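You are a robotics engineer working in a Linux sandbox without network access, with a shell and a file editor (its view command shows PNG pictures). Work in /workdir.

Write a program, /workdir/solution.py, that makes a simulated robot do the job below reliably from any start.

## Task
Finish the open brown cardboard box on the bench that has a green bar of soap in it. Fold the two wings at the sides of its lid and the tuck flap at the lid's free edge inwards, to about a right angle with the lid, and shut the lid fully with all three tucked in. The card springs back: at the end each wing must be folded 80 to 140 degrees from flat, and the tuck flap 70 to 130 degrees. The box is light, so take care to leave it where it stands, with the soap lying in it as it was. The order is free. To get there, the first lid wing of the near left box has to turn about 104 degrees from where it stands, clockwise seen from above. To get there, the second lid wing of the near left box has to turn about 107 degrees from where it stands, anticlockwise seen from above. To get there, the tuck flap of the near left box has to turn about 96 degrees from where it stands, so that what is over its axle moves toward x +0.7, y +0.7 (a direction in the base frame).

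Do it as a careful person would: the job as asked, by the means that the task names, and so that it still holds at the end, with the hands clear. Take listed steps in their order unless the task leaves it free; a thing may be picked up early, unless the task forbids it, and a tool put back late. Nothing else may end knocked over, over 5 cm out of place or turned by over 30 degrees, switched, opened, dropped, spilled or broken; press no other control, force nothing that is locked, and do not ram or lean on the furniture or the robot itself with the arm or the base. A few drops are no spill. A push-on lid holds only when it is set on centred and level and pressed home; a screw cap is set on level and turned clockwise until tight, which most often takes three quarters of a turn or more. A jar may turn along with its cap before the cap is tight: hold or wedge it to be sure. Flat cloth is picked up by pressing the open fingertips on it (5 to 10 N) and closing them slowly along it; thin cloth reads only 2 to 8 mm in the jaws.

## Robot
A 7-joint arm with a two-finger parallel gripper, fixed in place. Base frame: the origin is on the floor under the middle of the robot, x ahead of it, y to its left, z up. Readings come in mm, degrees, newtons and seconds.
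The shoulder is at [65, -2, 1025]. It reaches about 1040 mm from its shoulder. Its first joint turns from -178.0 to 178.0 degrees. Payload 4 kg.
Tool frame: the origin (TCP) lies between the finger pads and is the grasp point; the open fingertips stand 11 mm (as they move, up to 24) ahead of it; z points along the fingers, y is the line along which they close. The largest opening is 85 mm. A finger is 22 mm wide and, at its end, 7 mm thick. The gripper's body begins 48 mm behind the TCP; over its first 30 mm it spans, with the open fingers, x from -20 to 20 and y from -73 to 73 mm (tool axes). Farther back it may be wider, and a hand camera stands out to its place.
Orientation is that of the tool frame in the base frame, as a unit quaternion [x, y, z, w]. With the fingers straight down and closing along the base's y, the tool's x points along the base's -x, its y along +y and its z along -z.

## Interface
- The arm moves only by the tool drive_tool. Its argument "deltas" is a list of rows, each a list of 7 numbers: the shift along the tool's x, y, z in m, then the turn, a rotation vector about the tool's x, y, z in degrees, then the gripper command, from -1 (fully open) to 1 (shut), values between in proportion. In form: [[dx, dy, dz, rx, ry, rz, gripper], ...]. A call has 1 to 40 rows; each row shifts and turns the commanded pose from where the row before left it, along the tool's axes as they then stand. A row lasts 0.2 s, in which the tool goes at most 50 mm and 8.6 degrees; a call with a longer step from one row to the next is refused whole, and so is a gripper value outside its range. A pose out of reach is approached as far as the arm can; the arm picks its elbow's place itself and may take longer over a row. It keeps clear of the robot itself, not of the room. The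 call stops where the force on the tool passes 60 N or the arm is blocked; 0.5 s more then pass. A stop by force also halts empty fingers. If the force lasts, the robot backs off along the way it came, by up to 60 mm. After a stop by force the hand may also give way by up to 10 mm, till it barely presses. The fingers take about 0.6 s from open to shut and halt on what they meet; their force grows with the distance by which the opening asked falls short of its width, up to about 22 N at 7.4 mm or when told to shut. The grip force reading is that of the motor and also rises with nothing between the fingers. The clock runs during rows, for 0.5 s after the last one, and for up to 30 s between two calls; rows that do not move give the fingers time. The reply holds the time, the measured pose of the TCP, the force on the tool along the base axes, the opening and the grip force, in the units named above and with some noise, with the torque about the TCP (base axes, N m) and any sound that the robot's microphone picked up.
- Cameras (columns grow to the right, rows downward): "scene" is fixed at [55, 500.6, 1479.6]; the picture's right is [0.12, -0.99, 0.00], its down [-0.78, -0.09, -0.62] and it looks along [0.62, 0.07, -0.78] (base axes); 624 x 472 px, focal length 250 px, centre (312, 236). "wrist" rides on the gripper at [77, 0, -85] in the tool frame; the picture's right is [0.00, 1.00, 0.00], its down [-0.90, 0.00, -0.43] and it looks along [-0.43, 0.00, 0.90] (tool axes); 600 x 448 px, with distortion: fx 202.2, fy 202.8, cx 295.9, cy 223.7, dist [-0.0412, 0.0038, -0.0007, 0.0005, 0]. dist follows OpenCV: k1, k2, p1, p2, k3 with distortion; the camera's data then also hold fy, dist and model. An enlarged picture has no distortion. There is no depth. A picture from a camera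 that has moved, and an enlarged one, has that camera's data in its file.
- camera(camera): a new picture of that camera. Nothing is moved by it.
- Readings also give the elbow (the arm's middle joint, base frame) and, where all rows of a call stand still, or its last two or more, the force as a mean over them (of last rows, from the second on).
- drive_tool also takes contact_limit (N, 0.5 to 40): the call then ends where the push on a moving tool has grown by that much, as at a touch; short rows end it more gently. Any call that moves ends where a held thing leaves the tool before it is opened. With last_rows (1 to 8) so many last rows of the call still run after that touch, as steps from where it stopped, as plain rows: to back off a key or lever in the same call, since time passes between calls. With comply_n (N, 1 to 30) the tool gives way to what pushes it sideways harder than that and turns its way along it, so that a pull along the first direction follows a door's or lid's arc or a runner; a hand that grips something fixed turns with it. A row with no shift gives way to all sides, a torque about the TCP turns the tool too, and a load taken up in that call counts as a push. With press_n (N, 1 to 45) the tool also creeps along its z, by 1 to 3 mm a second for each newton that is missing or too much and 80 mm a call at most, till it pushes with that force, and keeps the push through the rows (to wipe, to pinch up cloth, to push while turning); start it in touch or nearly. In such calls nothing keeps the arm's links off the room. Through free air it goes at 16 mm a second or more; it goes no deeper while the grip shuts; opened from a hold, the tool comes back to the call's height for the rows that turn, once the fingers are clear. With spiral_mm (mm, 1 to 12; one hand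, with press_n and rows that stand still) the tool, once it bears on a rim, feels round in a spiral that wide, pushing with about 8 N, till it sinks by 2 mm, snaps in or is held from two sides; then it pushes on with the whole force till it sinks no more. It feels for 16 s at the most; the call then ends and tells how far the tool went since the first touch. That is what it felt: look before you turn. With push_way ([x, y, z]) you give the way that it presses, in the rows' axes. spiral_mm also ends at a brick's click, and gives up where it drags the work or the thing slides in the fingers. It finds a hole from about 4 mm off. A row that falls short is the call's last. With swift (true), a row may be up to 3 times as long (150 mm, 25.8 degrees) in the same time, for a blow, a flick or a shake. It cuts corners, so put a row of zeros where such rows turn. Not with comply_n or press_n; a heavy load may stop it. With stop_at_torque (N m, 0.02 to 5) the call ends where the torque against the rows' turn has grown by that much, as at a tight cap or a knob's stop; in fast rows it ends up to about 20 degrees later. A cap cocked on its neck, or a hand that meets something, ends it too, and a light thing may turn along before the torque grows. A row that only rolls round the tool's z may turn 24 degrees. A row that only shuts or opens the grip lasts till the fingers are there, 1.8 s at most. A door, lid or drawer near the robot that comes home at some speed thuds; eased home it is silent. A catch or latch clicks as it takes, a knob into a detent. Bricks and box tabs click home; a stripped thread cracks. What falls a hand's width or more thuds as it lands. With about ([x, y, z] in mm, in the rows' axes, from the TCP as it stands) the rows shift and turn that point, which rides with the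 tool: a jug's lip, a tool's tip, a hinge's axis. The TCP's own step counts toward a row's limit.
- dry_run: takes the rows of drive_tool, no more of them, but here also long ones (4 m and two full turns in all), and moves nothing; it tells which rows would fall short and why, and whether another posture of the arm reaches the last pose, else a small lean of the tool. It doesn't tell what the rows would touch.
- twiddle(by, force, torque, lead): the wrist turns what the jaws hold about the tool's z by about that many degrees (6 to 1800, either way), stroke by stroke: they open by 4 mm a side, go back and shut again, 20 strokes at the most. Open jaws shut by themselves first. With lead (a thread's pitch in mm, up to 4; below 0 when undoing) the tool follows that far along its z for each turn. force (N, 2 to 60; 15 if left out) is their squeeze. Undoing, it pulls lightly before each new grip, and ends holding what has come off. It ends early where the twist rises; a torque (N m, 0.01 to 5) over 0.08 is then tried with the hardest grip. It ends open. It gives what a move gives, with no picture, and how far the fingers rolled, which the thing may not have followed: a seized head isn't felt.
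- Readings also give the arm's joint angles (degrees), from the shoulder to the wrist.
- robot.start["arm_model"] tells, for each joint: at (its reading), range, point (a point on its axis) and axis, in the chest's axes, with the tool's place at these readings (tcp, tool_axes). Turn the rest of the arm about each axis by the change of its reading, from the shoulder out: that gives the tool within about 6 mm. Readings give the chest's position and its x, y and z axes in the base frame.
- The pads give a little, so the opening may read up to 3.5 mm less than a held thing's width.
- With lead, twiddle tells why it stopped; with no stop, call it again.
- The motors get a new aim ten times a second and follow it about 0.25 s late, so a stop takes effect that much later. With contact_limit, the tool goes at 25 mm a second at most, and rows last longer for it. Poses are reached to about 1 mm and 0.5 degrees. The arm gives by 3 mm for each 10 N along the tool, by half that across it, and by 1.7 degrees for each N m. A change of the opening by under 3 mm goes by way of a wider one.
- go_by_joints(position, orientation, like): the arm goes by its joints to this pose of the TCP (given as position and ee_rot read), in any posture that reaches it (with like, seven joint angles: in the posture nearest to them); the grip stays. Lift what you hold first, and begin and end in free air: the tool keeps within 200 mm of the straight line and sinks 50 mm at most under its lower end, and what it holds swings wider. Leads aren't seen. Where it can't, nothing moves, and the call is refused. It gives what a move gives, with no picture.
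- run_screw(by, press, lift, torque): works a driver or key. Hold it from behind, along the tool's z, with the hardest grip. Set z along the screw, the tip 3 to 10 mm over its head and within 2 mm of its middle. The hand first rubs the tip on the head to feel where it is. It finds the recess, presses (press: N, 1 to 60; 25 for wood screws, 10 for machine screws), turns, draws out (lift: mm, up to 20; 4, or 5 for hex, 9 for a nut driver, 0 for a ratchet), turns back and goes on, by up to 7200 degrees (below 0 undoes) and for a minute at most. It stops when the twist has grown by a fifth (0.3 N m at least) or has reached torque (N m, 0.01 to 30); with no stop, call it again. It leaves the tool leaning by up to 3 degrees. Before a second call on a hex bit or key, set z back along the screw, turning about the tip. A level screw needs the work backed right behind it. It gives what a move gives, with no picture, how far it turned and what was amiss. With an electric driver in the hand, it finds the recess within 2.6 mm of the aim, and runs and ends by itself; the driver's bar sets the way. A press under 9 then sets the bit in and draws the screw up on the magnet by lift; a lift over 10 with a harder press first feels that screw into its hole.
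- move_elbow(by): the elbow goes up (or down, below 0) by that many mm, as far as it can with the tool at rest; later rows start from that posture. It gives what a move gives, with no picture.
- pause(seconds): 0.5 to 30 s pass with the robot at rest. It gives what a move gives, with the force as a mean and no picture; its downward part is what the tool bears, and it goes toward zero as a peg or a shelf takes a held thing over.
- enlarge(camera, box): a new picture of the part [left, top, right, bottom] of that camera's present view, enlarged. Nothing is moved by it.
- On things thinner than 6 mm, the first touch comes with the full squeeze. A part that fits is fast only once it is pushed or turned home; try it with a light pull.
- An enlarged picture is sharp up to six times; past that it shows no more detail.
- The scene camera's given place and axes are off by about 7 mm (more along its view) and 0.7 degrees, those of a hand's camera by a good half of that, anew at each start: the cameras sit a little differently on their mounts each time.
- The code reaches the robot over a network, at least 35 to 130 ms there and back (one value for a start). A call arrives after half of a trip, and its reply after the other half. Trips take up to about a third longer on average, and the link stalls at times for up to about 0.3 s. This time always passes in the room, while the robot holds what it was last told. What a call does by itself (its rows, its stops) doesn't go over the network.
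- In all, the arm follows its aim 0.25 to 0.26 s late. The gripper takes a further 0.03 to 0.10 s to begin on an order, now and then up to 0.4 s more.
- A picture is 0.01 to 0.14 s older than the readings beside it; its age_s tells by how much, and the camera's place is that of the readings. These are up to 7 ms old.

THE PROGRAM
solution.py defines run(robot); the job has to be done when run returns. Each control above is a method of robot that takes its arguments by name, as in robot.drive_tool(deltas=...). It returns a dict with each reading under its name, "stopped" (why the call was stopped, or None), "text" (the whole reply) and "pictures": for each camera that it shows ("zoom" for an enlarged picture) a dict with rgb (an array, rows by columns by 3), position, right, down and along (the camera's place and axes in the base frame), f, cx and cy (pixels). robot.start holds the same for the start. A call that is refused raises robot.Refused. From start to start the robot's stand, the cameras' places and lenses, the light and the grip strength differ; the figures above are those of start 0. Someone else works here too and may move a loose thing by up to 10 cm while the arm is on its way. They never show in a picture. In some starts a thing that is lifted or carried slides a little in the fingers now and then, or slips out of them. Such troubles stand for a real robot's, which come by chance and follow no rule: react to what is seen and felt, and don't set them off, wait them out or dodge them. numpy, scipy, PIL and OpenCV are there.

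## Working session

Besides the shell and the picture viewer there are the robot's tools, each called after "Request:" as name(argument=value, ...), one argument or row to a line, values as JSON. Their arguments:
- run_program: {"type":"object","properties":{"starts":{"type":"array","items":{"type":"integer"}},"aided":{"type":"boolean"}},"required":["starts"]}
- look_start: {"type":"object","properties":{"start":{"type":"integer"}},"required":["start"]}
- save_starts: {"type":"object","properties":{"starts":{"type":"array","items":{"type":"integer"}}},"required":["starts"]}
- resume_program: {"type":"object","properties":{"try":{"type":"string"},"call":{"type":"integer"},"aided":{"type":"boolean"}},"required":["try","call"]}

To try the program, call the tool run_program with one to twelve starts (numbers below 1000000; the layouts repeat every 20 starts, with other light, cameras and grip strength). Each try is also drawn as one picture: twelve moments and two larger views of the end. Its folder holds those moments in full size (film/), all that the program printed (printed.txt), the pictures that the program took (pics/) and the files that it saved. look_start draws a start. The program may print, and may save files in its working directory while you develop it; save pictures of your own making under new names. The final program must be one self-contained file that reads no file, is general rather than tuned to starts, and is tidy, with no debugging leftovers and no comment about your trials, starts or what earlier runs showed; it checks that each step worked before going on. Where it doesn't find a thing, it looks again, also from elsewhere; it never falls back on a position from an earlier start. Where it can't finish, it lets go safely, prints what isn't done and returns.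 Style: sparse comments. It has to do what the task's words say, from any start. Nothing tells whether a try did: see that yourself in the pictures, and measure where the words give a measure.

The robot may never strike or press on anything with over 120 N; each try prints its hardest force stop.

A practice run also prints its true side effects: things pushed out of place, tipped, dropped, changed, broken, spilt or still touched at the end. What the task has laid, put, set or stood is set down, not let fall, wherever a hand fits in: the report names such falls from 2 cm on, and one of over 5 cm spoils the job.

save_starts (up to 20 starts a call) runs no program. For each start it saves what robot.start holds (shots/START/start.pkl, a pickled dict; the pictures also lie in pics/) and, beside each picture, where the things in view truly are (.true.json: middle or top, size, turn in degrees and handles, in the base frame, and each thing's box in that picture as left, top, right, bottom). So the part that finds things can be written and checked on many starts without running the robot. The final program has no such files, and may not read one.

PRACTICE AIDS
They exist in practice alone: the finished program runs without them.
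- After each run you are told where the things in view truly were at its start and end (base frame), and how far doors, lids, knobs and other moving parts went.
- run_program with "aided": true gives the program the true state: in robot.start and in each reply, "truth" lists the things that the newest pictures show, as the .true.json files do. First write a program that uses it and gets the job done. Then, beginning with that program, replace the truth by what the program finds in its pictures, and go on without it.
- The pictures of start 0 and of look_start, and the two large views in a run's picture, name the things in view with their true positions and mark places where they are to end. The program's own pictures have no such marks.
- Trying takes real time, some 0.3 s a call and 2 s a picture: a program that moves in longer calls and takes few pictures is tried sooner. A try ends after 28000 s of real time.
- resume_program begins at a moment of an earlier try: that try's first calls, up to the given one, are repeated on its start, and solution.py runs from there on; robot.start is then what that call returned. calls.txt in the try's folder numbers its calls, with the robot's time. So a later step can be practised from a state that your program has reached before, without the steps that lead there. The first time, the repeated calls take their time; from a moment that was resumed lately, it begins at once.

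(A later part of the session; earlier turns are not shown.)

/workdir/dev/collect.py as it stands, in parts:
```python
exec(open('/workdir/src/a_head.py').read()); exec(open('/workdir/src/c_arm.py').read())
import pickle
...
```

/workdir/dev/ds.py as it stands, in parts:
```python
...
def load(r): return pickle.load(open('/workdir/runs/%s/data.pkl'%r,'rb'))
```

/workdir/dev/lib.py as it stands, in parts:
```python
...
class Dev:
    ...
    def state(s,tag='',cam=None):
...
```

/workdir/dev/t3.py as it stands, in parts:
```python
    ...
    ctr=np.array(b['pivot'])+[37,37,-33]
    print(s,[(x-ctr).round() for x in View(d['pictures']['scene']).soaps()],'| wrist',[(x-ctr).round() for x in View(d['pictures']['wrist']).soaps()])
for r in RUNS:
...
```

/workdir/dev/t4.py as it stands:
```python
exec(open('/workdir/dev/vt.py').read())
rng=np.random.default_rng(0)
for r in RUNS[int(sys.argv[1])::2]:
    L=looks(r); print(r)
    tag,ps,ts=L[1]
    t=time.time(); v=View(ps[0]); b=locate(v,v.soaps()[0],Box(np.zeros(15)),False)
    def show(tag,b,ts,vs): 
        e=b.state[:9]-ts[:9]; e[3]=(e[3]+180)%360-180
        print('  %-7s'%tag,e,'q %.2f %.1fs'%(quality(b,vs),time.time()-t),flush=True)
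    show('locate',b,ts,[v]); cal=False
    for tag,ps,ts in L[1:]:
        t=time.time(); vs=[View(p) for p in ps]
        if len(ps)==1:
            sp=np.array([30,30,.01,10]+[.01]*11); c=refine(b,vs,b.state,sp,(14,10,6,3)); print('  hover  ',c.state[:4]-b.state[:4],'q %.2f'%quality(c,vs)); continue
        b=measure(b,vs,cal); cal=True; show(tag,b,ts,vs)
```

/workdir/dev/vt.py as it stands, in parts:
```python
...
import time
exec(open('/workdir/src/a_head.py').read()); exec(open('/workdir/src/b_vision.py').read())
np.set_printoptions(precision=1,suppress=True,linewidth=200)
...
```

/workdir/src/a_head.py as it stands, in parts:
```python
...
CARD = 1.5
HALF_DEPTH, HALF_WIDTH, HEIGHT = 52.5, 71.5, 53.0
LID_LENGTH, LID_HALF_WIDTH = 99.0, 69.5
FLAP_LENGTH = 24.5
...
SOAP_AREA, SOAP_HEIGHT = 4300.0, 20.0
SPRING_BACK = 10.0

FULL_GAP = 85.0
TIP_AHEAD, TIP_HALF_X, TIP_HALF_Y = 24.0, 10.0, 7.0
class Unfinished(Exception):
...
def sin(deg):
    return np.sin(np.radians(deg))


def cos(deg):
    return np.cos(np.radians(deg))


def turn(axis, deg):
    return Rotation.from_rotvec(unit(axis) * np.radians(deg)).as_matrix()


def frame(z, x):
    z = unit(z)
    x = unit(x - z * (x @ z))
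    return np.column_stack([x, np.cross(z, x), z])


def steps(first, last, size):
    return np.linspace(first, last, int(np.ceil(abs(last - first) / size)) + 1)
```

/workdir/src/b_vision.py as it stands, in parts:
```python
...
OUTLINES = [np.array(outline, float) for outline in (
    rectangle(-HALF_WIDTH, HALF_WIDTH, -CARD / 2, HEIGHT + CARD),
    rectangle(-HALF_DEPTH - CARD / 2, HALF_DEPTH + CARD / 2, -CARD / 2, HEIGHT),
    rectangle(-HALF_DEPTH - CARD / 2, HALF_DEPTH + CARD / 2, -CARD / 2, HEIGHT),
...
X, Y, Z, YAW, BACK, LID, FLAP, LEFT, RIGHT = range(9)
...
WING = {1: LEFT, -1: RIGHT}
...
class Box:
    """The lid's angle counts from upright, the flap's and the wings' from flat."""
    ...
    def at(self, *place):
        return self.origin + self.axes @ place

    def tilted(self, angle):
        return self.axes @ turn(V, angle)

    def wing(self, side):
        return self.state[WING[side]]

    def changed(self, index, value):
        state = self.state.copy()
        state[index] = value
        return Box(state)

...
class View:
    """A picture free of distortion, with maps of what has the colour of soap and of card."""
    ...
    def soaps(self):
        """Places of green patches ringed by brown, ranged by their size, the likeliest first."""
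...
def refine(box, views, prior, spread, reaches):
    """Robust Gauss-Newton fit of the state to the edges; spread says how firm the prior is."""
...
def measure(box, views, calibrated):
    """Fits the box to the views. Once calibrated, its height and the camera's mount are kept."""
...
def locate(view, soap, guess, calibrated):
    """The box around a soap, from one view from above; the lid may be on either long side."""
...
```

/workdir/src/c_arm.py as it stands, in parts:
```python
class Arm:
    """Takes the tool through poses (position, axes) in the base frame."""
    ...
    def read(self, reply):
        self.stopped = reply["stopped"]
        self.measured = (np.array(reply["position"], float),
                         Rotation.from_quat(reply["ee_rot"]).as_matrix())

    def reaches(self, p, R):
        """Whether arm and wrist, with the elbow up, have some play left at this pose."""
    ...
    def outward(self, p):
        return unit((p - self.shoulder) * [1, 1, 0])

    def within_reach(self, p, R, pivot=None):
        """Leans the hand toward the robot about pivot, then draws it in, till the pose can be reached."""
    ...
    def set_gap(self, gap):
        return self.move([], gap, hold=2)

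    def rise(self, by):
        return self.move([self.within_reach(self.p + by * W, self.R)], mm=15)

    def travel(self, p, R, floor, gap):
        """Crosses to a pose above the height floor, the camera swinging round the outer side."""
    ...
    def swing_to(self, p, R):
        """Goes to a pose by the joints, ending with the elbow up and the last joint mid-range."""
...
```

```bash
cd /workdir && python3 - <<'E'
import re
s=open('/workdir/src/a_head.py').read()
s=re.sub(r"FLAP_OUTLINE = .*","FLAP_OUTLINE = [(72.5, 0), (71.5, 18), (67.5, FLAP_LENGTH), (-67.5, FLAP_LENGTH), (-71.5, 18), (-72.5, 0)]",s)
s=s.replace("99.0, 69.5","99.2, 69.8")
open('/workdir/src/a_head.py','w').write(s)
s=open('/workdir/src/b_vision.py').read()
s=s.replace("-CARD / 2, HEIGHT + CARD)","0, HEIGHT + CARD)").replace("-CARD / 2, HEIGHT)","0, HEIGHT)")
open('/workdir/src/b_vision.py','w').write(s)
E
(OMP_NUM_THREADS=1 python3 dev/t4.py 0 > /tmp/a.txt & OMP_NUM_THREADS=1 python3 dev/t4.py 1 > /tmp/b.txt; wait); cat /tmp/a.txt /tmp/b.txt | grep -v "hover\|wing1\|locate"
```

```text
010_start6
  init    [-0.1  0.1 -0.5 -0.3  0.  -0.2 -1.5 -0.5 -0.5] q 0.88 5.5s
  wing-1  [-0.3 -0.4 -0.3 -0.1 -0.4  0.1 -1.5 -0.3  0.1] q 0.89 10.2s
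  pre     [-0.1  0.2 -0.5 -0.7 -0.7  0.2 -2.   0.3  0. ] q 0.91 5.3s
  flap    [-0.3 -0.2 -0.6 -0.7 -0.5 -0.3 -1.5  0.2 -0.6] q 0.92 10.4s
  shut    [ 0.1  0.  -0.4 -0.7 -0.4 -2.1 -2.9 -8.  -7.6] q 0.91 5.8s
011_start15
  init    [-0.5  0.7 -0.2 -0.1 -0.  -0.2 -1.4 -0.8 -0.5] q 0.88 5.5s
  wing-1  [-0.2  0.2 -0.3  0.2  0.9 -0.5 -2.2  1.1  0.4] q 0.94 10.3s
  pre     [ 0.1 -0.4 -0.4 -0.6 -0.4  0.2 -1.2  0.2  0.1] q 0.91 5.5s
  flap    [-0.1  0.5 -0.4 -0.5 -0.2 -0.2 -2.1 -0.4 -0.1] q 0.92 10.8s
  shut    [-0.5  0.2 -0.5 -0.5 -0.8 -2.5 -2.3 -9.3 -4.3] q 0.92 6.1s
011_start8
  init    [ 0.2  0.4 -1.   0.1 -0.1 -0.2 -1.5 -0.6 -0.4] q 0.89 5.4s
  wing-1  [ 0.7  0.6 -1.  -0.3 -0.7  0.2 -1.3 -0.1 -0.1] q 0.91 10.3s
  pre     [ 0.7  0.2 -1.2 -0.  -0.8  0.2 -1.1 -0.1  0. ] q 0.89 5.3s
  flap    [ 0.3 -0.3 -1.   0.   0.4 -0.3 -1.2 -0.9  0.3] q 0.92 10.3s
  shut    [ 0.9  0.1 -1.1 -0.  -0.6 -2.3 -2.2 -5.4 -3.8] q 0.93 5.6s
011_start23
  init    [ 0.1  0.6 -1.1 -0.1  0.2 -0.2 -1.7 -0.5 -0.5] q 0.89 5.1s
  wing-1  [-0.2  0.8 -0.8  0.  -0.2  0.2 -1.8  0.  -0.1] q 0.91 9.7s
  pre     [ 0.9  0.8 -1.  -0.4 -0.4  0.1 -1.7  0.5 -0. ] q 0.90 5.0s
  flap    [ 0.7  0.6 -0.8 -0.2  0.  -0.4 -0.7  0.1 -0.2] q 0.92 9.1s
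  shut    [-0.   0.8 -0.7 -0.2 -0.4 -2.2 -0.4 -6.5 -6. ] q 0.93 5.0s
011_start4
  init    [ 0.5 -0.5 -0.4 -0.5  0.1 -0.1 -1.6 -0.9 -0.5] q 0.88 5.3s
  wing-1  [ 0.8 -1.  -0.5 -0.2  0.4 -0.4 -1.7  0.4  0.4] q 0.94 9.6s
  pre     [-0.1 -1.  -0.5 -0.9 -0.4  0.3 -2.   0.5 -0.1] q 0.93 5.0s
  flap    [-0.2 -1.  -0.3 -1.  -0.1 -0.4 -1.6  0.2 -0.5] q 0.92 9.7s
  shut    [-0.  -0.9 -0.3 -0.9 -0.4 -2.4 -2.2 -6.8 -6.5] q 0.92 5.9s
011_start12
  init    [ 0.2 -0.3  1.  -0.2 -0.2 -0.2 -1.6 -0.9 -0.5] q 0.89 5.3s
  wing-1  [ 0.8 -0.   1.1 -0.1  0.8 -0.6 -1.4  0.6  0.5] q 0.93 9.9s
  pre     [ 0.4 -0.6  0.8 -0.4 -0.5  0.1 -1.5  0.2  0.3] q 0.89 5.6s
  flap    [ 0.1 -0.5  0.8 -0.3 -0.1 -0.4 -0.3 -0.4  0.1] q 0.93 10.3s
  shut    [ 0.7 -0.   0.8 -0.5 -0.7 -2.5 -1.6 -5.8 -8. ] q 0.90 5.8s
011_start19
  init    [-0.5  0.8 -0.3 -0.  -0.  -0.2 -1.5 -1.1 -0.8] q 0.88 6.0s
  wing-1  [-0.2 -0.2 -0.6 -0.6  1.  -0.4 -2.1  1.7  0.9] q 0.89 9.8s
  pre     [-0.  -0.4 -0.3  0.2  0.7 -0.3 -1.2  1.3  0.3] q 0.90 5.7s
  flap    [-0.1 -0.2 -0.3  0.3  0.2 -0.4 -1.1 -0.3  0.5] q 0.91 9.7s
  shut    [-0.4  0.4 -0.2  0.2 -0.7 -2.3 -1.3 -5.4 -8.2] q 0.91 6.0s
```

```bash
cd /workdir && cat > src/d_task.py <<'E'


class Job:
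    def __init__(self, robot):
        self.robot, self.arm = robot, Arm(robot)
        self.lens = View(robot.start["pictures"]["wrist"])
        p, R = self.arm.measured
        self.eye, self.eye_axes = R.T @ (self.lens.place - p), R.T @ self.lens.axes
        self.box, self.calibrated = Box(np.zeros(15)), False
        self.flap_depth = 9.5

    def picture(self, camera):
        return View(self.robot.camera(camera=camera)["pictures"][camera])

    def zoom(self, target, radius):
        p, R = self.arm.measured
        local = (target - p - R @ self.eye) @ R @ self.eye_axes
        middle = self.lens.centre + self.lens.f * local[:2] / local[2]
        half = self.lens.f * radius / local[2] * np.array([1.2, 0.9])
        middle = np.clip(middle, 0, self.lens.size)
        corners = np.clip([middle - half, middle + half], 0, self.lens.size).astype(int)
        return View(self.robot.enlarge(camera="wrist", box=corners.ravel().tolist())["pictures"]["zoom"])

    def camera_pose(self, eye, R):
        return self.arm.within_reach(eye - R @ self.eye, R, eye)

    def approach(self, pose, gap):
        """Goes to a pose, passing high over the open lid."""
        return self.arm.travel(*pose, self.box.origin[2] + 215, gap)

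    def overlook(self, eye):
        out = self.arm.outward(eye)
        self.arm.swing_to(*self.camera_pose(eye, frame(0.25 * out - W, out)))

    def lookouts(self):
        """Places for the hand camera: over the box as last seen, over the scene's soaps, then all round."""
        height = self.lens.place[2]
        for _ in range(2):
            if self.calibrated:
                yield self.box.at(0, 0, 400)
            scene = self.picture("scene")
            for soap in scene.soaps()[:3]:
                # A partly hidden soap seems farther off than it is.
                soap = scene.place + 0.88 * (soap - scene.place)
                yield np.append(soap[:2], max(soap[2] + 400, height))
            for bearing in (0, 35, 70, -35, -70):
                yield np.append((self.arm.shoulder + 650 * turn(W, bearing)[:, 0])[:2], height)

    def find(self):
        if self.arm.gap < FULL_GAP:
            self.arm.set_gap(FULL_GAP)
        for eye in self.lookouts():
            self.overlook(eye)
            for soap in self.picture("wrist").soaps()[:2]:
                if np.linalg.norm(soap - self.arm.shoulder) > 1100:
                    continue
                self.overlook(soap + 400 * W)
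                view = self.zoom(soap + 50 * W, 220)
                for soap in view.soaps()[:2]:
                    box = locate(view, soap, self.box, self.calibrated)
                    if quality(box, [view]) > 0.7:
                        self.box = box
                        return
        raise Unfinished("the open box with the soap is not to be seen")

    def look(self):
        """Measures the box from the front and both sides, and finds it afresh if it isn't there."""
        for _ in range(4):
            target, views = self.box.at(-25, 0, 80), []
            for bearing, slant in ((0, 18), (-80, 42), (80, 42)):
                way = self.box.axes @ turn(W, bearing)[:, 0]
                eye = target + 255 * (way * sin(slant) + W * cos(slant))
                self.approach(self.camera_pose(eye, frame(-way * sin(slant - 15) - W * cos(slant - 15), way)),
                              FULL_GAP)
                views.append(self.zoom(target, 148))
            box = measure(self.box, views, self.calibrated)
            if quality(box, views) > 0.7:
                self.box, self.calibrated = box, True
                return
            self.find()
        raise Unfinished("the box can't be measured")

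    def hover(self, pose, gap):
        """Goes to a pose over the box and checks that the box still stands where it was measured."""
        if not self.approach(self.arm.within_reach(*pose), gap):
            return False
        view = self.zoom(self.box.at(-25, 0, 60), 148)
        spread = np.array([30, 30, 0.01, 10] + [0.01] * 11)
        box = refine(self.box, [view], self.box.state, spread, (14, 10, 6, 3))
        return quality(box, [view]) > 0.55 and np.abs(box.state - self.box.state).max() < 4

    def fold_wing(self, side):
        """Straddles the wing from above and turns it about its crease, so the box feels no push."""
        box, arm = self.box, self.arm
        lid, start = box.tilted(box.lid), box.wing(side)
        sense = np.sign(WING_AIM - start)
        over = WING_AIM + sense * (SPRING_BACK + 4)

        def pose(angle, lean, along=56):
            radial = lid @ [sin(angle), side * cos(angle), 0]
            R = frame(-lid[:, 2] * cos(lean) - radial * sin(lean), radial)
            return box.hinge + lid @ [0, side * LID_HALF_WIDTH, along] + 26 * radial - TIP_AHEAD * R[:, 2], R

        # Leaning outward keeps the knuckles off the lid.
        angles = steps(start, over, 6)
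        lean = next((lean for lean in range(20, 7, -1) if all(arm.reaches(*pose(a, lean)) for a in angles)), None)
        if lean is None:
            raise Unfinished("the box is out of reach")
        if not self.hover(pose(start, lean, 140), FULL_GAP):
            return
        angle = start
        if arm.move([pose(start, lean, 110)], 28) and arm.move([pose(start, lean)], limit=3):
            arm.set_gap(5.5)
            angle = WING_AIM - 2 * sense
            if not arm.move([pose(a, lean) for a in (*angles, *steps(over, angle, 6))]):
                return self.let_go()
            self.box = box.changed(WING[side], WING_AIM)
            arm.set_gap(12)
        arm.move([pose(angle, lean, 95), arm.within_reach(*pose(angle, lean, 140))], mm=20)

    def start_flap(self):
        """Pinches the flap and tips it inward, so that a push from above can't buckle it backward."""
        box, arm = self.box, self.arm
        start = box.lid + box.flap

        def pose(lid, lean, above=5):
            up = box.tilted(lean)[:, 2]
            crease = box.hinge + LID_LENGTH * box.tilted(lid)[:, 2]
            return crease + (above + TIP_AHEAD) * up, frame(-up, box.axes[:, 1])

        if not self.hover(pose(box.lid, start, 45), FULL_GAP):
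            return
        arm.set_gap(28)
        if arm.move([pose(box.lid, start)], limit=3):
            arm.set_gap(3.2)
            if arm.move([pose(box.lid + k * (-16 - box.lid), start + k * (13 - start)) for k in steps(0, 1, 0.2)]):
                self.box = box.changed(FLAP, 13)
        arm.set_gap(20)
        arm.shift(-45 * arm.R[:, 2], mm=20)

    def press_flap(self):
        """Rides the flap's edge down with the shut fingertips and presses it past its springback."""
        box, arm = self.box, self.arm
        lid = box.tilted(box.lid)
        R = lid @ frame(-W, U)
        start = min(box.flap, 90)
        if box.flap > 90:
            self.flap_depth += (FLAP_AIM - box.flap) / 2.6

        def pose(ahead, above):
            return box.hinge + lid @ [ahead, 0, LID_LENGTH + above + TIP_AHEAD], R

        def on_edge(angle, above=0):
            return pose(FLAP_LENGTH * sin(angle) + 2, FLAP_LENGTH * cos(angle) + above)

        if not self.hover(on_edge(start, 35), FULL_GAP):
            return
        arm.set_gap(0)
        if (arm.move([on_edge(start, 5)], hold=1)
                and arm.move([on_edge(angle) for angle in steps(start, 90, 8)], mm=4, limit=8)
                and arm.move([pose(FLAP_LENGTH + 2, -self.flap_depth)], mm=3, hold=1)):
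            self.box = box.changed(FLAP, FLAP_AIM)
            arm.move([pose(FLAP_LENGTH + 4.5, 5)], mm=10)
        arm.shift(35 * lid[:, 2], mm=10)

    def shut_lid(self):
        """Pushes the lid along its arc with the shut fingertips, till it is felt to bear on the box."""
        box, arm = self.box, self.arm
        R = box.axes @ frame(0.45 * U - W, U)
        corners = np.array([[x, y, TIP_AHEAD] for x in (-TIP_HALF_X, TIP_HALF_X)
                            for y in (-TIP_HALF_Y, TIP_HALF_Y)]) @ R.T

        def pose(angle, deeper=0):
            inward, _, along = box.tilted(angle).T
            depth = corners @ inward
            share = np.exp((depth - depth.max()) / 1.5)
            tip = share @ corners / share.sum()
            tip += inward * (depth.max() - tip @ inward)
            return box.hinge + 80 * along + (deeper - CARD / 2) * inward - tip, R

        start = box.lid - 15
        p, _ = pose(start)
        if not self.hover((np.append(p[:2], box.origin[2] + 235), R), FULL_GAP):
            return
        arm.set_gap(0)
        swing = steps(start, max(start, 66), 5)
        if arm.move([pose(angle) for angle in swing]):
            arm.move([pose(angle) for angle in steps(swing[-1], 90, 4)] + [pose(90, 5)], limit=7)
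            self.box = box.changed(LID, 90)
        arm.shift(40 * W, mm=10)

    def let_go(self):
        self.arm.set_gap(max(self.arm.gap, 20))
        self.arm.rise(80)

    def next_step(self):
        """What is still to be done as the box was last seen, and the move that does it."""
        box = self.box
        loose = [side for side in WING if not 98 <= box.wing(side) <= 130]
        if box.lid > 30:
            if min(box.flap, box.wing(1), box.wing(-1)) < 80:
                raise Unfinished("the lid is down, but not all its flaps are tucked in")
            return None if box.lid > 86.8 else ("shutting the lid", self.shut_lid)
        if loose:
            return f"folding the {'first' if loose[0] > 0 else 'second'} wing", lambda: self.fold_wing(loose[0])
        if box.flap < 7:
            return "starting the tuck flap", self.start_flap
        if box.flap < 104:
            return "folding the tuck flap", self.press_flap
        return "shutting the lid", self.shut_lid

    def do(self):
        self.find()
        self.look()
        tries = Counter()
        while step := self.next_step():
            name, move = step
            tries[name] += 1
            if tries[name] > 5:
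                raise Unfinished(f"{name} did not work")
            move()
            self.look()


def run(robot):
    job = Job(robot)
    try:
        job.do()
        print("The box is shut, with its wings and tuck flap inside.")
    except (Unfinished, robot.Refused) as reason:
        print(f"The box is not finished: {reason}.")
        job.let_go()
E
python3 - <<'E'
s=open('/workdir/src/a_head.py').read()
s=s.replace("SPRING_BACK = 10.0\n","SPRING_BACK = 10.0\nWING_AIM, FLAP_AIM = 110.0, 112.0\n")
open('/workdir/src/a_head.py','w').write(s)
s=open('/workdir/src/c_arm.py').read()
s=s.replace("    def rise(self","    def shift(self, by, **options):\n        return self.move([(self.p + by, self.R)], **options)\n\n    def rise(self")
open('/workdir/src/c_arm.py','w').write(s)
E
cat > dev/wrap.py <<'E'
import pickle,time,os
np.set_printoptions(precision=1,suppress=True,linewidth=200)
_log=open('log.txt','w'); _T={}; _data=[]; _clock=[0]
def L(*a): print('%6.1f'%_clock[0],*a,file=_log,flush=True)
def _truth():
    t=_T
    try:
        back=t['back wall']['now']-90 if 'back wall' in t else 0
        return np.array([*t['cardboard box']['centre'],t['cardboard box']['yaw'],back,t['lid']['now']+back,t['tuck flap']['now'],t['first lid wing']['now'],t['second lid wing']['now']])
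    except KeyError: return None
def _upd(r):
    t=r.get('truth',[]); t=t['things'] if isinstance(t,dict) else t
    _T.update({x['name'].replace(' of the near left box',''):x for x in t if 'spare' not in x['name']})
    if 'clock' in r: _clock[0]=r['clock']
class Proxy:
    def __init__(s,r): s._r=r; s.start=r.start; s.Refused=r.Refused; _upd(r.start)
    def __getattr__(s,n):
        f=getattr(s._r,n)
        def g(**k):
            try: r=f(**k)
            except s.Refused as e: L('REFUSED',n,e); raise
            _upd(r)
            if r.get('stopped') or 'out of reach' in r['text']: L('  !',n,r.get('stopped'),'REACH' if 'out of reach' in r['text'] else '',r.get('joint angles'),r.get('position'),r.get('wrist_force'))
            if n in('enlarge','camera'): _data.append((n,list(r['pictures'].values())[0],_truth()))
            return r
        return g
_q=quality
def quality(b,v):
    q=_q(b,v); L('    q %.2f (%d views)'%(q,len(v))); return q
def _wrap(name):
    f=getattr(Job,name)
    def g(self,*a):
        if name not in('look','hover'): L(name,*a)
        r=f(self,*a)
        if name in('look','find'):
            t=_truth(); L('  seen',self.box.state[:9],'' if t is None else 'err %s'%(self.box.state[:9]-t))
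        if name=='hover' and not r: L('  HOVER FAILED')
        return r
    setattr(Job,name,g)
for _n in('find','look','hover','fold_wing','start_flap','press_flap','shut_lid','let_go'): _wrap(_n)
_run=run
def run(robot):
    try: _run(Proxy(robot))
    finally: pickle.dump(_data,open('data.pkl','wb'))
E
cat > build.sh <<'E'
cd /workdir
cat src/a_head.py src/b_vision.py src/c_arm.py src/d_task.py > solution.py
for f in "$@"; do cat dev/$f.py >> solution.py; done
python3 -m py_compile solution.py && wc -l solution.py
E
sh build.sh wrap
```

```text
741 solution.py
```

Request:
run_program(
  starts=[6,4],
  aided=true,
)

```text
start 6: the program ran to its end; ended at 185 s after 79 calls; force stops 0; side effects: none; picture: runs/012_start6/film.png
truly, at the start (base frame, mm): first lid wing of the near left box middle [499.0, 409.0, 819.0], turned to 6.0 degrees (shut 90.0, open 0.0); second lid wing of the near left box middle [620.0, 287.0, 819.0], turned to 3.0 degrees (shut 90.0, open 0.0); tuck flap of the near left box middle [553.0, 341.0, 884.0], turned to 4.0 degrees (shut 90.0, open 0.0); lid of the near left box middle [558.0, 347.0, 823.0], turned to -8.0 degrees (shut 90.0, open -10.0)
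truly, at the end (base frame, mm): first lid wing of the near left box middle [549.0, 429.0, 758.0], turned to 111.1 degrees (shut 90.0, open 0.0); tuck flap of the near left box middle [628.0, 417.0, 763.0], turned to 119.6 degrees (shut 90.0, open 0.0); lid of the near left box middle [597.0, 386.0, 775.0], turned to 89.1 degrees (shut 90.0, open -10.0); rim fold of the near left box middle [636.0, 424.0, 775.0], turned to 89.9 degrees (shut 90.0, open 0.0); first side wall of the near left box middle [548.0, 440.0, 748.0], turned to 89.1 degrees (shut 90.0, open 0.0); first back ear of the near left box middle [527.0, 390.0, 748.0], turned to 93.2 degrees (shut 90.0, open 0.0); first front ear of the near left box middle [599.0, 461.0, 749.0], turned to 89.2 degrees (shut 90.0, open 0.0); back wall of the near left box middle [561.0, 351.0, 748.0], turned to 90.9 degrees (shut 90.0, open 0.0); locking flap of the near left box middle [634.0, 422.0, 748.0], turned to 89.9 degrees (shut 90.0, open 0.0); front wall of the near left box middle [637.0, 425.0, 748.0], turned to 89.5 degrees (shut 90.0, open 0.0); cardboard box middle [599.0, 388.0, 721.0], turned 44.0 degrees; second side wall of the near left box middle [650.0, 336.0, 748.0], turned to 89.1 degrees (shut 90.0, open 0.0)
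truly, parts that move: first lid wing of the near left box turns from 90 (shut) to 0 (open) degrees: 6 at the start, 6 to 111.1 on the way, 111.1 at the end; second lid wing of the near left box turns from 90 (shut) to 0 (open) degrees: 3 at the start, 3 to 109.6 on the way, 109.2 at the end; tuck flap of the near left box turns from 90 (shut) to 0 (open) degrees: 4 at the start, 2.6 to 127.9 on the way, 119.6 at the end; lid of the near left box turns from 90 (shut) to -10 (open) degrees: -8 at the start, -13.2 to 89.1 on the way, 89.1 at the end; rim fold of the near left box turns from 90 (shut) to 0 (open) degrees: 90 at the start, 89.9 to 90 on the way, 89.9 at the end; second side wall of the near left box turns from 90 (shut) to 0 (open) degrees: 90.5 at the start, 89.1 to 90.5 on the way, 89.1 at the end; locking flap of the near left box turns from 90 (shut) to 0 (open) degrees: 90 at the start, 89.9 to 90 on the way, 89.9 at the end; back wall of the near left box turns from 90 (shut) to 0 (open) degrees: 90 at the start, 87.7 to 91 on the way, 90.9 at the end
The box is shut, with its wings and tuck flap inside.

start 4: the program ran to its end; ended at 194 s after 79 calls; force stops 0; side effects: none; picture: runs/012_start4/film.png
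truly, at the start (base frame, mm): first lid wing of the near left box middle [428.0, 480.0, 819.0], turned to 6.0 degrees (shut 90.0, open 0.0); second lid wing of the near left box middle [550.0, 357.0, 819.0], turned to 3.0 degrees (shut 90.0, open 0.0); tuck flap of the near left box middle [482.0, 412.0, 884.0], turned to 4.0 degrees (shut 90.0, open 0.0); lid of the near left box middle [488.0, 417.0, 823.0], turned to -8.0 degrees (shut 90.0, open -10.0)
truly, at the end (base frame, mm): first lid wing of the near left box middle [479.0, 500.0, 758.0], turned to 110.8 degrees (shut 90.0, open 0.0); tuck flap of the near left box middle [558.0, 487.0, 763.0], turned to 123.1 degrees (shut 90.0, open 0.0); lid of the near left box middle [527.0, 457.0, 775.0], turned to 89.1 degrees (shut 90.0, open -10.0); rim fold of the near left box middle [566.0, 494.0, 775.0], turned to 89.9 degrees (shut 90.0, open 0.0); first side wall of the near left box middle [478.0, 510.0, 748.0], turned to 89.1 degrees (shut 90.0, open 0.0); first back ear of the near left box middle [456.0, 461.0, 748.0], turned to 93.3 degrees (shut 90.0, open 0.0); first front ear of the near left box middle [529.0, 531.0, 749.0], turned to 89.2 degrees (shut 90.0, open 0.0); back wall of the near left box middle [491.0, 422.0, 748.0], turned to 90.9 degrees (shut 90.0, open 0.0); locking flap of the near left box middle [564.0, 492.0, 748.0], turned to 89.9 degrees (shut 90.0, open 0.0); front wall of the near left box middle [567.0, 496.0, 748.0], turned to 89.5 degrees (shut 90.0, open 0.0); cardboard box middle [529.0, 458.0, 721.0], turned 44.0 degrees; second side wall of the near left box middle [579.0, 406.0, 748.0], turned to 89.1 degrees (shut 90.0, open 0.0)
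truly, parts that move: first lid wing of the near left box turns from 90 (shut) to 0 (open) degrees: 6 at the start, 6 to 110.8 on the way, 110.8 at the end; second lid wing of the near left box turns from 90 (shut) to 0 (open) degrees: 3 at the start, 3 to 109.1 on the way, 108.8 at the end; tuck flap of the near left box turns from 90 (shut) to 0 (open) degrees: 4 at the start, 3 to 131.5 on the way, 123.1 at the end; lid of the near left box turns from 90 (shut) to -10 (open) degrees: -8 at the start, -14.4 to 89.1 on the way, 89.1 at the end; rim fold of the near left box turns from 90 (shut) to 0 (open) degrees: 90 at the start, 89.9 to 90 on the way, 89.9 at the end; back wall of the near left box turns from 90 (shut) to 0 (open) degrees: 90 at the start, 88.2 to 91 on the way, 90.9 at the end; first side wall of the near left box turns from 90 (shut) to 0 (open) degrees: 90.5 at the start, 89.1 to 90.5 on the way, 89.1 at the end; locking flap of the near left box turns from 90 (shut) to 0 (open) degrees: 90 at the start, 89.9 to 90 on the way, 89.9 at the end
The box is shut, with its wings and tuck flap inside.
```

```bash
cd /workdir && cat runs/012_start6/log.txt runs/012_start4/log.txt | cut -c1-200
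```

```text
   0.0 find
  10.9     q 0.87 (1 views)
  10.9   seen [599.2 386.1 720.7  44.5   0.2  -8.2   1.6   3.8   1. ] err [-1.8 -2.9 -0.3 -0.5  0.2 -0.2 -2.4 -2.2 -2. ]
  27.7     q 0.89 (3 views)
  27.7   seen [600.7 389.2 721.2  44.7   0.1  -8.1   2.4   5.2   2.4] err [-0.3  0.2  0.2 -0.3  0.1 -0.1 -1.6 -0.8 -0.6]
  27.7 fold_wing 1
  33.5     q 0.89 (1 views)
  59.6     q 0.89 (3 views)
  59.6   seen [600.2 388.4 721.   44.4  -0.1  -7.9   1.9 110.4   2.4] err [-0.8  0.4  0.  -0.6  0.1  0.1 -1.4  0.2 -0.6]
  59.6 fold_wing -1
  70.2     q 0.97 (1 views)
  95.9     q 0.93 (3 views)
  95.9   seen [598.4 388.1 721.1  44.   -0.2  -7.5   0.8 110.7 109.9] err [-0.6  0.1  0.1  0.  -0.5  0.2 -1.8  0.1  0.3]
  95.9 start_flap
 101.3     q 0.95 (1 views)
 125.4     q 0.91 (3 views)
 125.4   seen [598.3 387.6 720.9  44.   -2.5 -13.5  13.3 110.7 109.5] err [-0.7 -0.4 -0.1  0.  -0.2 -0.1 -0.9 -0.1  0. ]
 125.4 press_flap
 132.9     q 0.86 (1 views)
 154.8     q 0.92 (3 views)
 154.8   seen [598.3 387.5 721.1  44.1  -1.8 -12.9 115.9 110.6 109.4] err [ 0.3 -0.5  0.1  0.1 -0.1 -0.3 -2.  -0.4  0. ]
 154.8 shut_lid
 161.7     q 0.91 (1 views)
 171.1   ! drive_tool stopped in row 8: the force on the tool changed by as much as was asked; the commanded pose now lies on the row's line, as far along as the tool got  [38.6, 50.7, 7.7, 80.6, -21.
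 185.0     q 0.91 (3 views)
 185.0   seen [598.7 387.9 721.2  44.    0.5  87.8 115.9 110.6 109.4] err [-0.3 -0.1  0.2  0.  -0.4 -2.2 -3.7 -0.5  0.2]
   0.0 find
   9.9     q 0.87 (1 views)
   9.9   seen [534.8 458.9 719.1  44.3   0.1  -8.4   1.7   3.8   1.4] err [ 4.8 -1.1 -1.9 -0.7  0.1 -0.4 -2.3 -2.2 -1.6]
  28.1     q 0.89 (3 views)
  28.1   seen [530.6 459.3 718.8  44.4   0.2  -8.2   2.3   5.1   2.7] err [ 0.6 -0.7 -2.2 -0.6  0.2 -0.2 -1.7 -0.9 -0.3]
  28.1 fold_wing 1
  33.2     q 0.89 (1 views)
  60.8     q 0.89 (3 views)
  60.8   seen [531.1 457.7 718.8  45.   -0.8  -8.4   2.5 109.1   2.9] err [ 0.1 -0.3 -2.2 -1.   0.1 -0.1 -1.1  0.2 -0.1]
  60.8 fold_wing -1
  71.4     q 0.96 (1 views)
  98.6     q 0.91 (3 views)
  98.6   seen [528.6 457.8 718.7  44.   -1.3  -8.2   1.8 109.6 108.7] err [ 0.6 -0.2 -2.3 -1.  -0.5  0.2 -1.2 -0.1 -0.4]
  98.6 start_flap
 105.1     q 0.95 (1 views)
 131.1     q 0.90 (3 views)
 131.1   seen [529.  457.5 718.7  43.7  -1.3 -11.   14.7 110.4 109.1] err [ 1.  -0.5 -2.3 -0.3  0.1  0.1 -1.9  0.4  0.1]
 131.1 press_flap
 139.2     q 0.91 (1 views)
 162.4     q 0.93 (3 views)
 162.4   seen [528.7 457.5 718.8  43.6  -1.8 -11.6 118.6 110.4 108.2] err [ 0.7 -0.5 -2.2 -0.4 -0.2 -0.2 -2.  -0.1 -0.8]
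 162.4 shut_lid
 169.3     q 0.92 (1 views)
 179.0   ! drive_tool stopped in row 8: the force on the tool changed by as much as was asked; the commanded pose now lies on the row's line, as far along as the tool got  [50.9, 50.0, 11.7, 82.8, -20
 193.8     q 0.93 (3 views)
 193.8   seen [529.3 458.  718.7  43.6   0.4  87.7 118.6 110.4 108.2] err [ 0.3  0.  -2.3 -0.4 -0.5 -2.3 -4.5 -0.4 -0.6]
```

View /workdir/runs/012_start6/film.png

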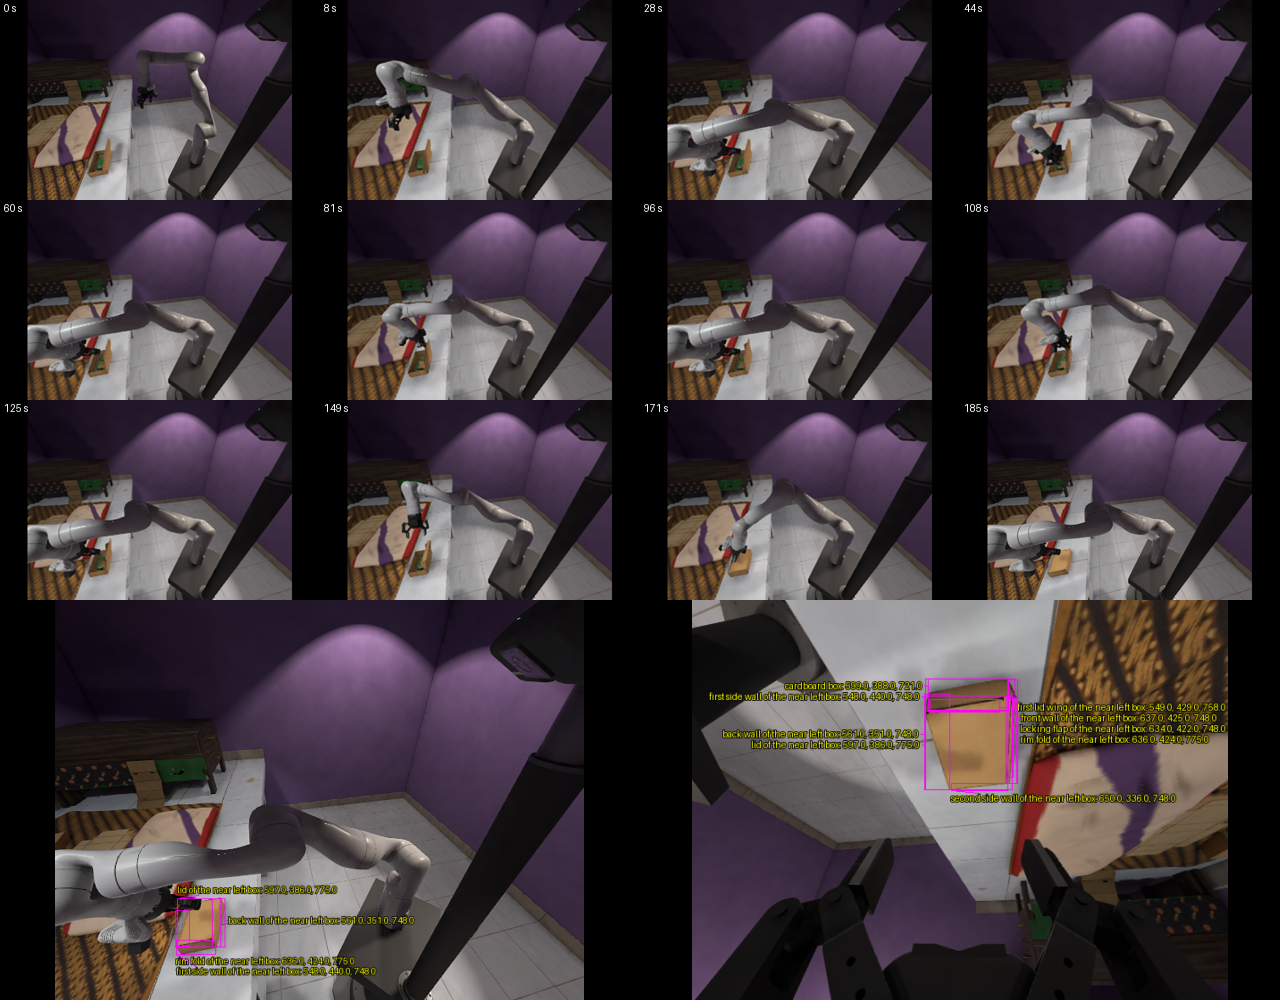

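```bash
cd /workdir && python3 - <<'E'
s=open('/workdir/src/d_task.py').read()
s=s.replace("self.flap_depth = 9.5","self.flap_depth = 7.0")
s=s.replace("""        if self.arm.gap < FULL_GAP:
            self.arm.set_gap(FULL_GAP)
        for eye""","        for eye")
s=s.replace("""                return
            self.find()
""","""                return
            self.arm.rise(100)
            self.find()
""")
a=s.index("        loose = [side"); b=s.index("        if loose:")
s=s[:a]+'''        if box.lid > 30:
            if min(box.flap, box.wing(1), box.wing(-1)) < 80:
                raise Unfinished("the lid is down, but not all of its flaps are tucked in")
            if box.lid < 86.6:
                return "shutting the lid", self.shut_lid
            if box.flap > 127:
                raise Unfinished("the lid is shut, but its tuck flap is folded too far")
            return None
        loose = [side for side in WING if not 98 <= box.wing(side) <= 130]
'''+s[b:]
s=s.replace("""        over = WING_AIM + sense * (SPRING_BACK + 4)
""","""        over = WING_AIM + sense * (SPRING_BACK + 4)
        radius = 26 if box.flap < 45 else 38
""").replace("+ 26 * radial - TIP","+ radius * radial - TIP")
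open('/workdir/src/d_task.py','w').write(s)
s=open('/workdir/src/a_head.py').read()
s=s.replace("110.0, 112.0","110.0, 111.0")
open('/workdir/src/a_head.py','w').write(s)
E
cat > dev/fault.py <<'E'
import glob
_pos={int(f.split('/')[-2]):pickle.load(open(f,'rb'))['position'] for f in glob.glob('/workdir/shots/*/start.pkl')}
def drag(job,du,dv,dyaw):
    b,arm=job.box,job.arm; L('DRAG',du,dv,dyaw)
    def pose(k,up=0):
        c=b.changed([X,Y,YAW],[*(b.at(k*du,k*dv,0))[:2],b.state[YAW]+k*dyaw])
        return c.at(51,0,62+up),c.axes@frame(-W+0.12*U,V)
    job.approach(pose(0,60),25); arm.move([pose(0)],mm=15); arm.set_gap(0)
    arm.move([pose(k) for k in np.linspace(0,1,12)]); arm.set_gap(25); arm.move([pose(1,70)],mm=15)
    arm.move([arm.within_reach(np.append(arm.p[:2],b.origin[2]+240),arm.R)])
def before(name,n,fn):
    f=getattr(Job,name); c=[0]
    def g(self,*a):
        c[0]+=1
        if c[0]==n:
            r=fn(self,*a)
            if r=='skip': return
        return f(self,*a)
    setattr(Job,name,g)
def with_aim(aim):
    def fn(job,side):
        global WING_AIM
        old,WING_AIM=WING_AIM,aim; L('FAULT wing to',aim); _fw(job,side); WING_AIM=old; job.box=job.box.changed(WING[side],old); return 'skip'
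    return fn
def flap_back(job):
    b,arm=job.box,job.arm; L('FAULT flap back')
    def pose(lean,above=5):
        up=b.tilted(lean)[:,2]; return b.hinge+LID_LENGTH*b.tilted(b.lid)[:,2]+(above+TIP_AHEAD)*up,frame(-up,b.axes[:,1])
    s=b.lid+b.flap
    job.approach(pose(s,45),28); arm.move([pose(s)]); arm.set_gap(3.2); arm.move([pose(a) for a in steps(s,-45,5)]); arm.set_gap(20); arm.shift(-45*arm.R[:,2],mm=20)
    job.box=b.changed(FLAP,13); return 'skip'
def half_shut(upto):
    def fn(job):
        L('FAULT lid only to',upto); b,arm=job.box,job.arm; R=b.axes@frame(.45*U-W,U)
        def pose(a): F=b.tilted(a); return b.hinge+80*F[:,2]-8*F[:,0]-24*R[:,2],R
        job.approach(pose(b.lid-15),0); arm.move([pose(a) for a in steps(b.lid-15,upto,5)]); arm.shift(-30*b.tilted(upto)[:,0]+20*W); job.box=b.changed(LID,90); return 'skip'
    return fn
_fw=Job.fold_wing
_run2=run
def run(robot):
    n=min(_pos,key=lambda k:np.linalg.norm(np.subtract(_pos[k],robot.start['position']))); L('start',n)
    if n==1: before('fold_wing',1,lambda j,s:drag(j,0,90,20)); before('shut_lid',1,half_shut(55))
    if n==2: before('press_flap',1,lambda j:drag(j,-30,-80,-25)); before('look',1,lambda j:drag(j,30,60,0))
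    if n==3: before('fold_wing',1,with_aim(55)); before('fold_wing',3,with_aim(140)); before('start_flap',1,flap_back)
    if n==5:
        so=View.soaps; View.soaps=lambda s:[] if s.size[0]==624 else so(s)
        def shallow(j): j.flap_depth=-1
        before('press_flap',1,shallow); before('shut_lid',1,half_shut(88))
    _run2(robot)
E
sh build.sh wrap fault
```

```text
794 solution.py
```

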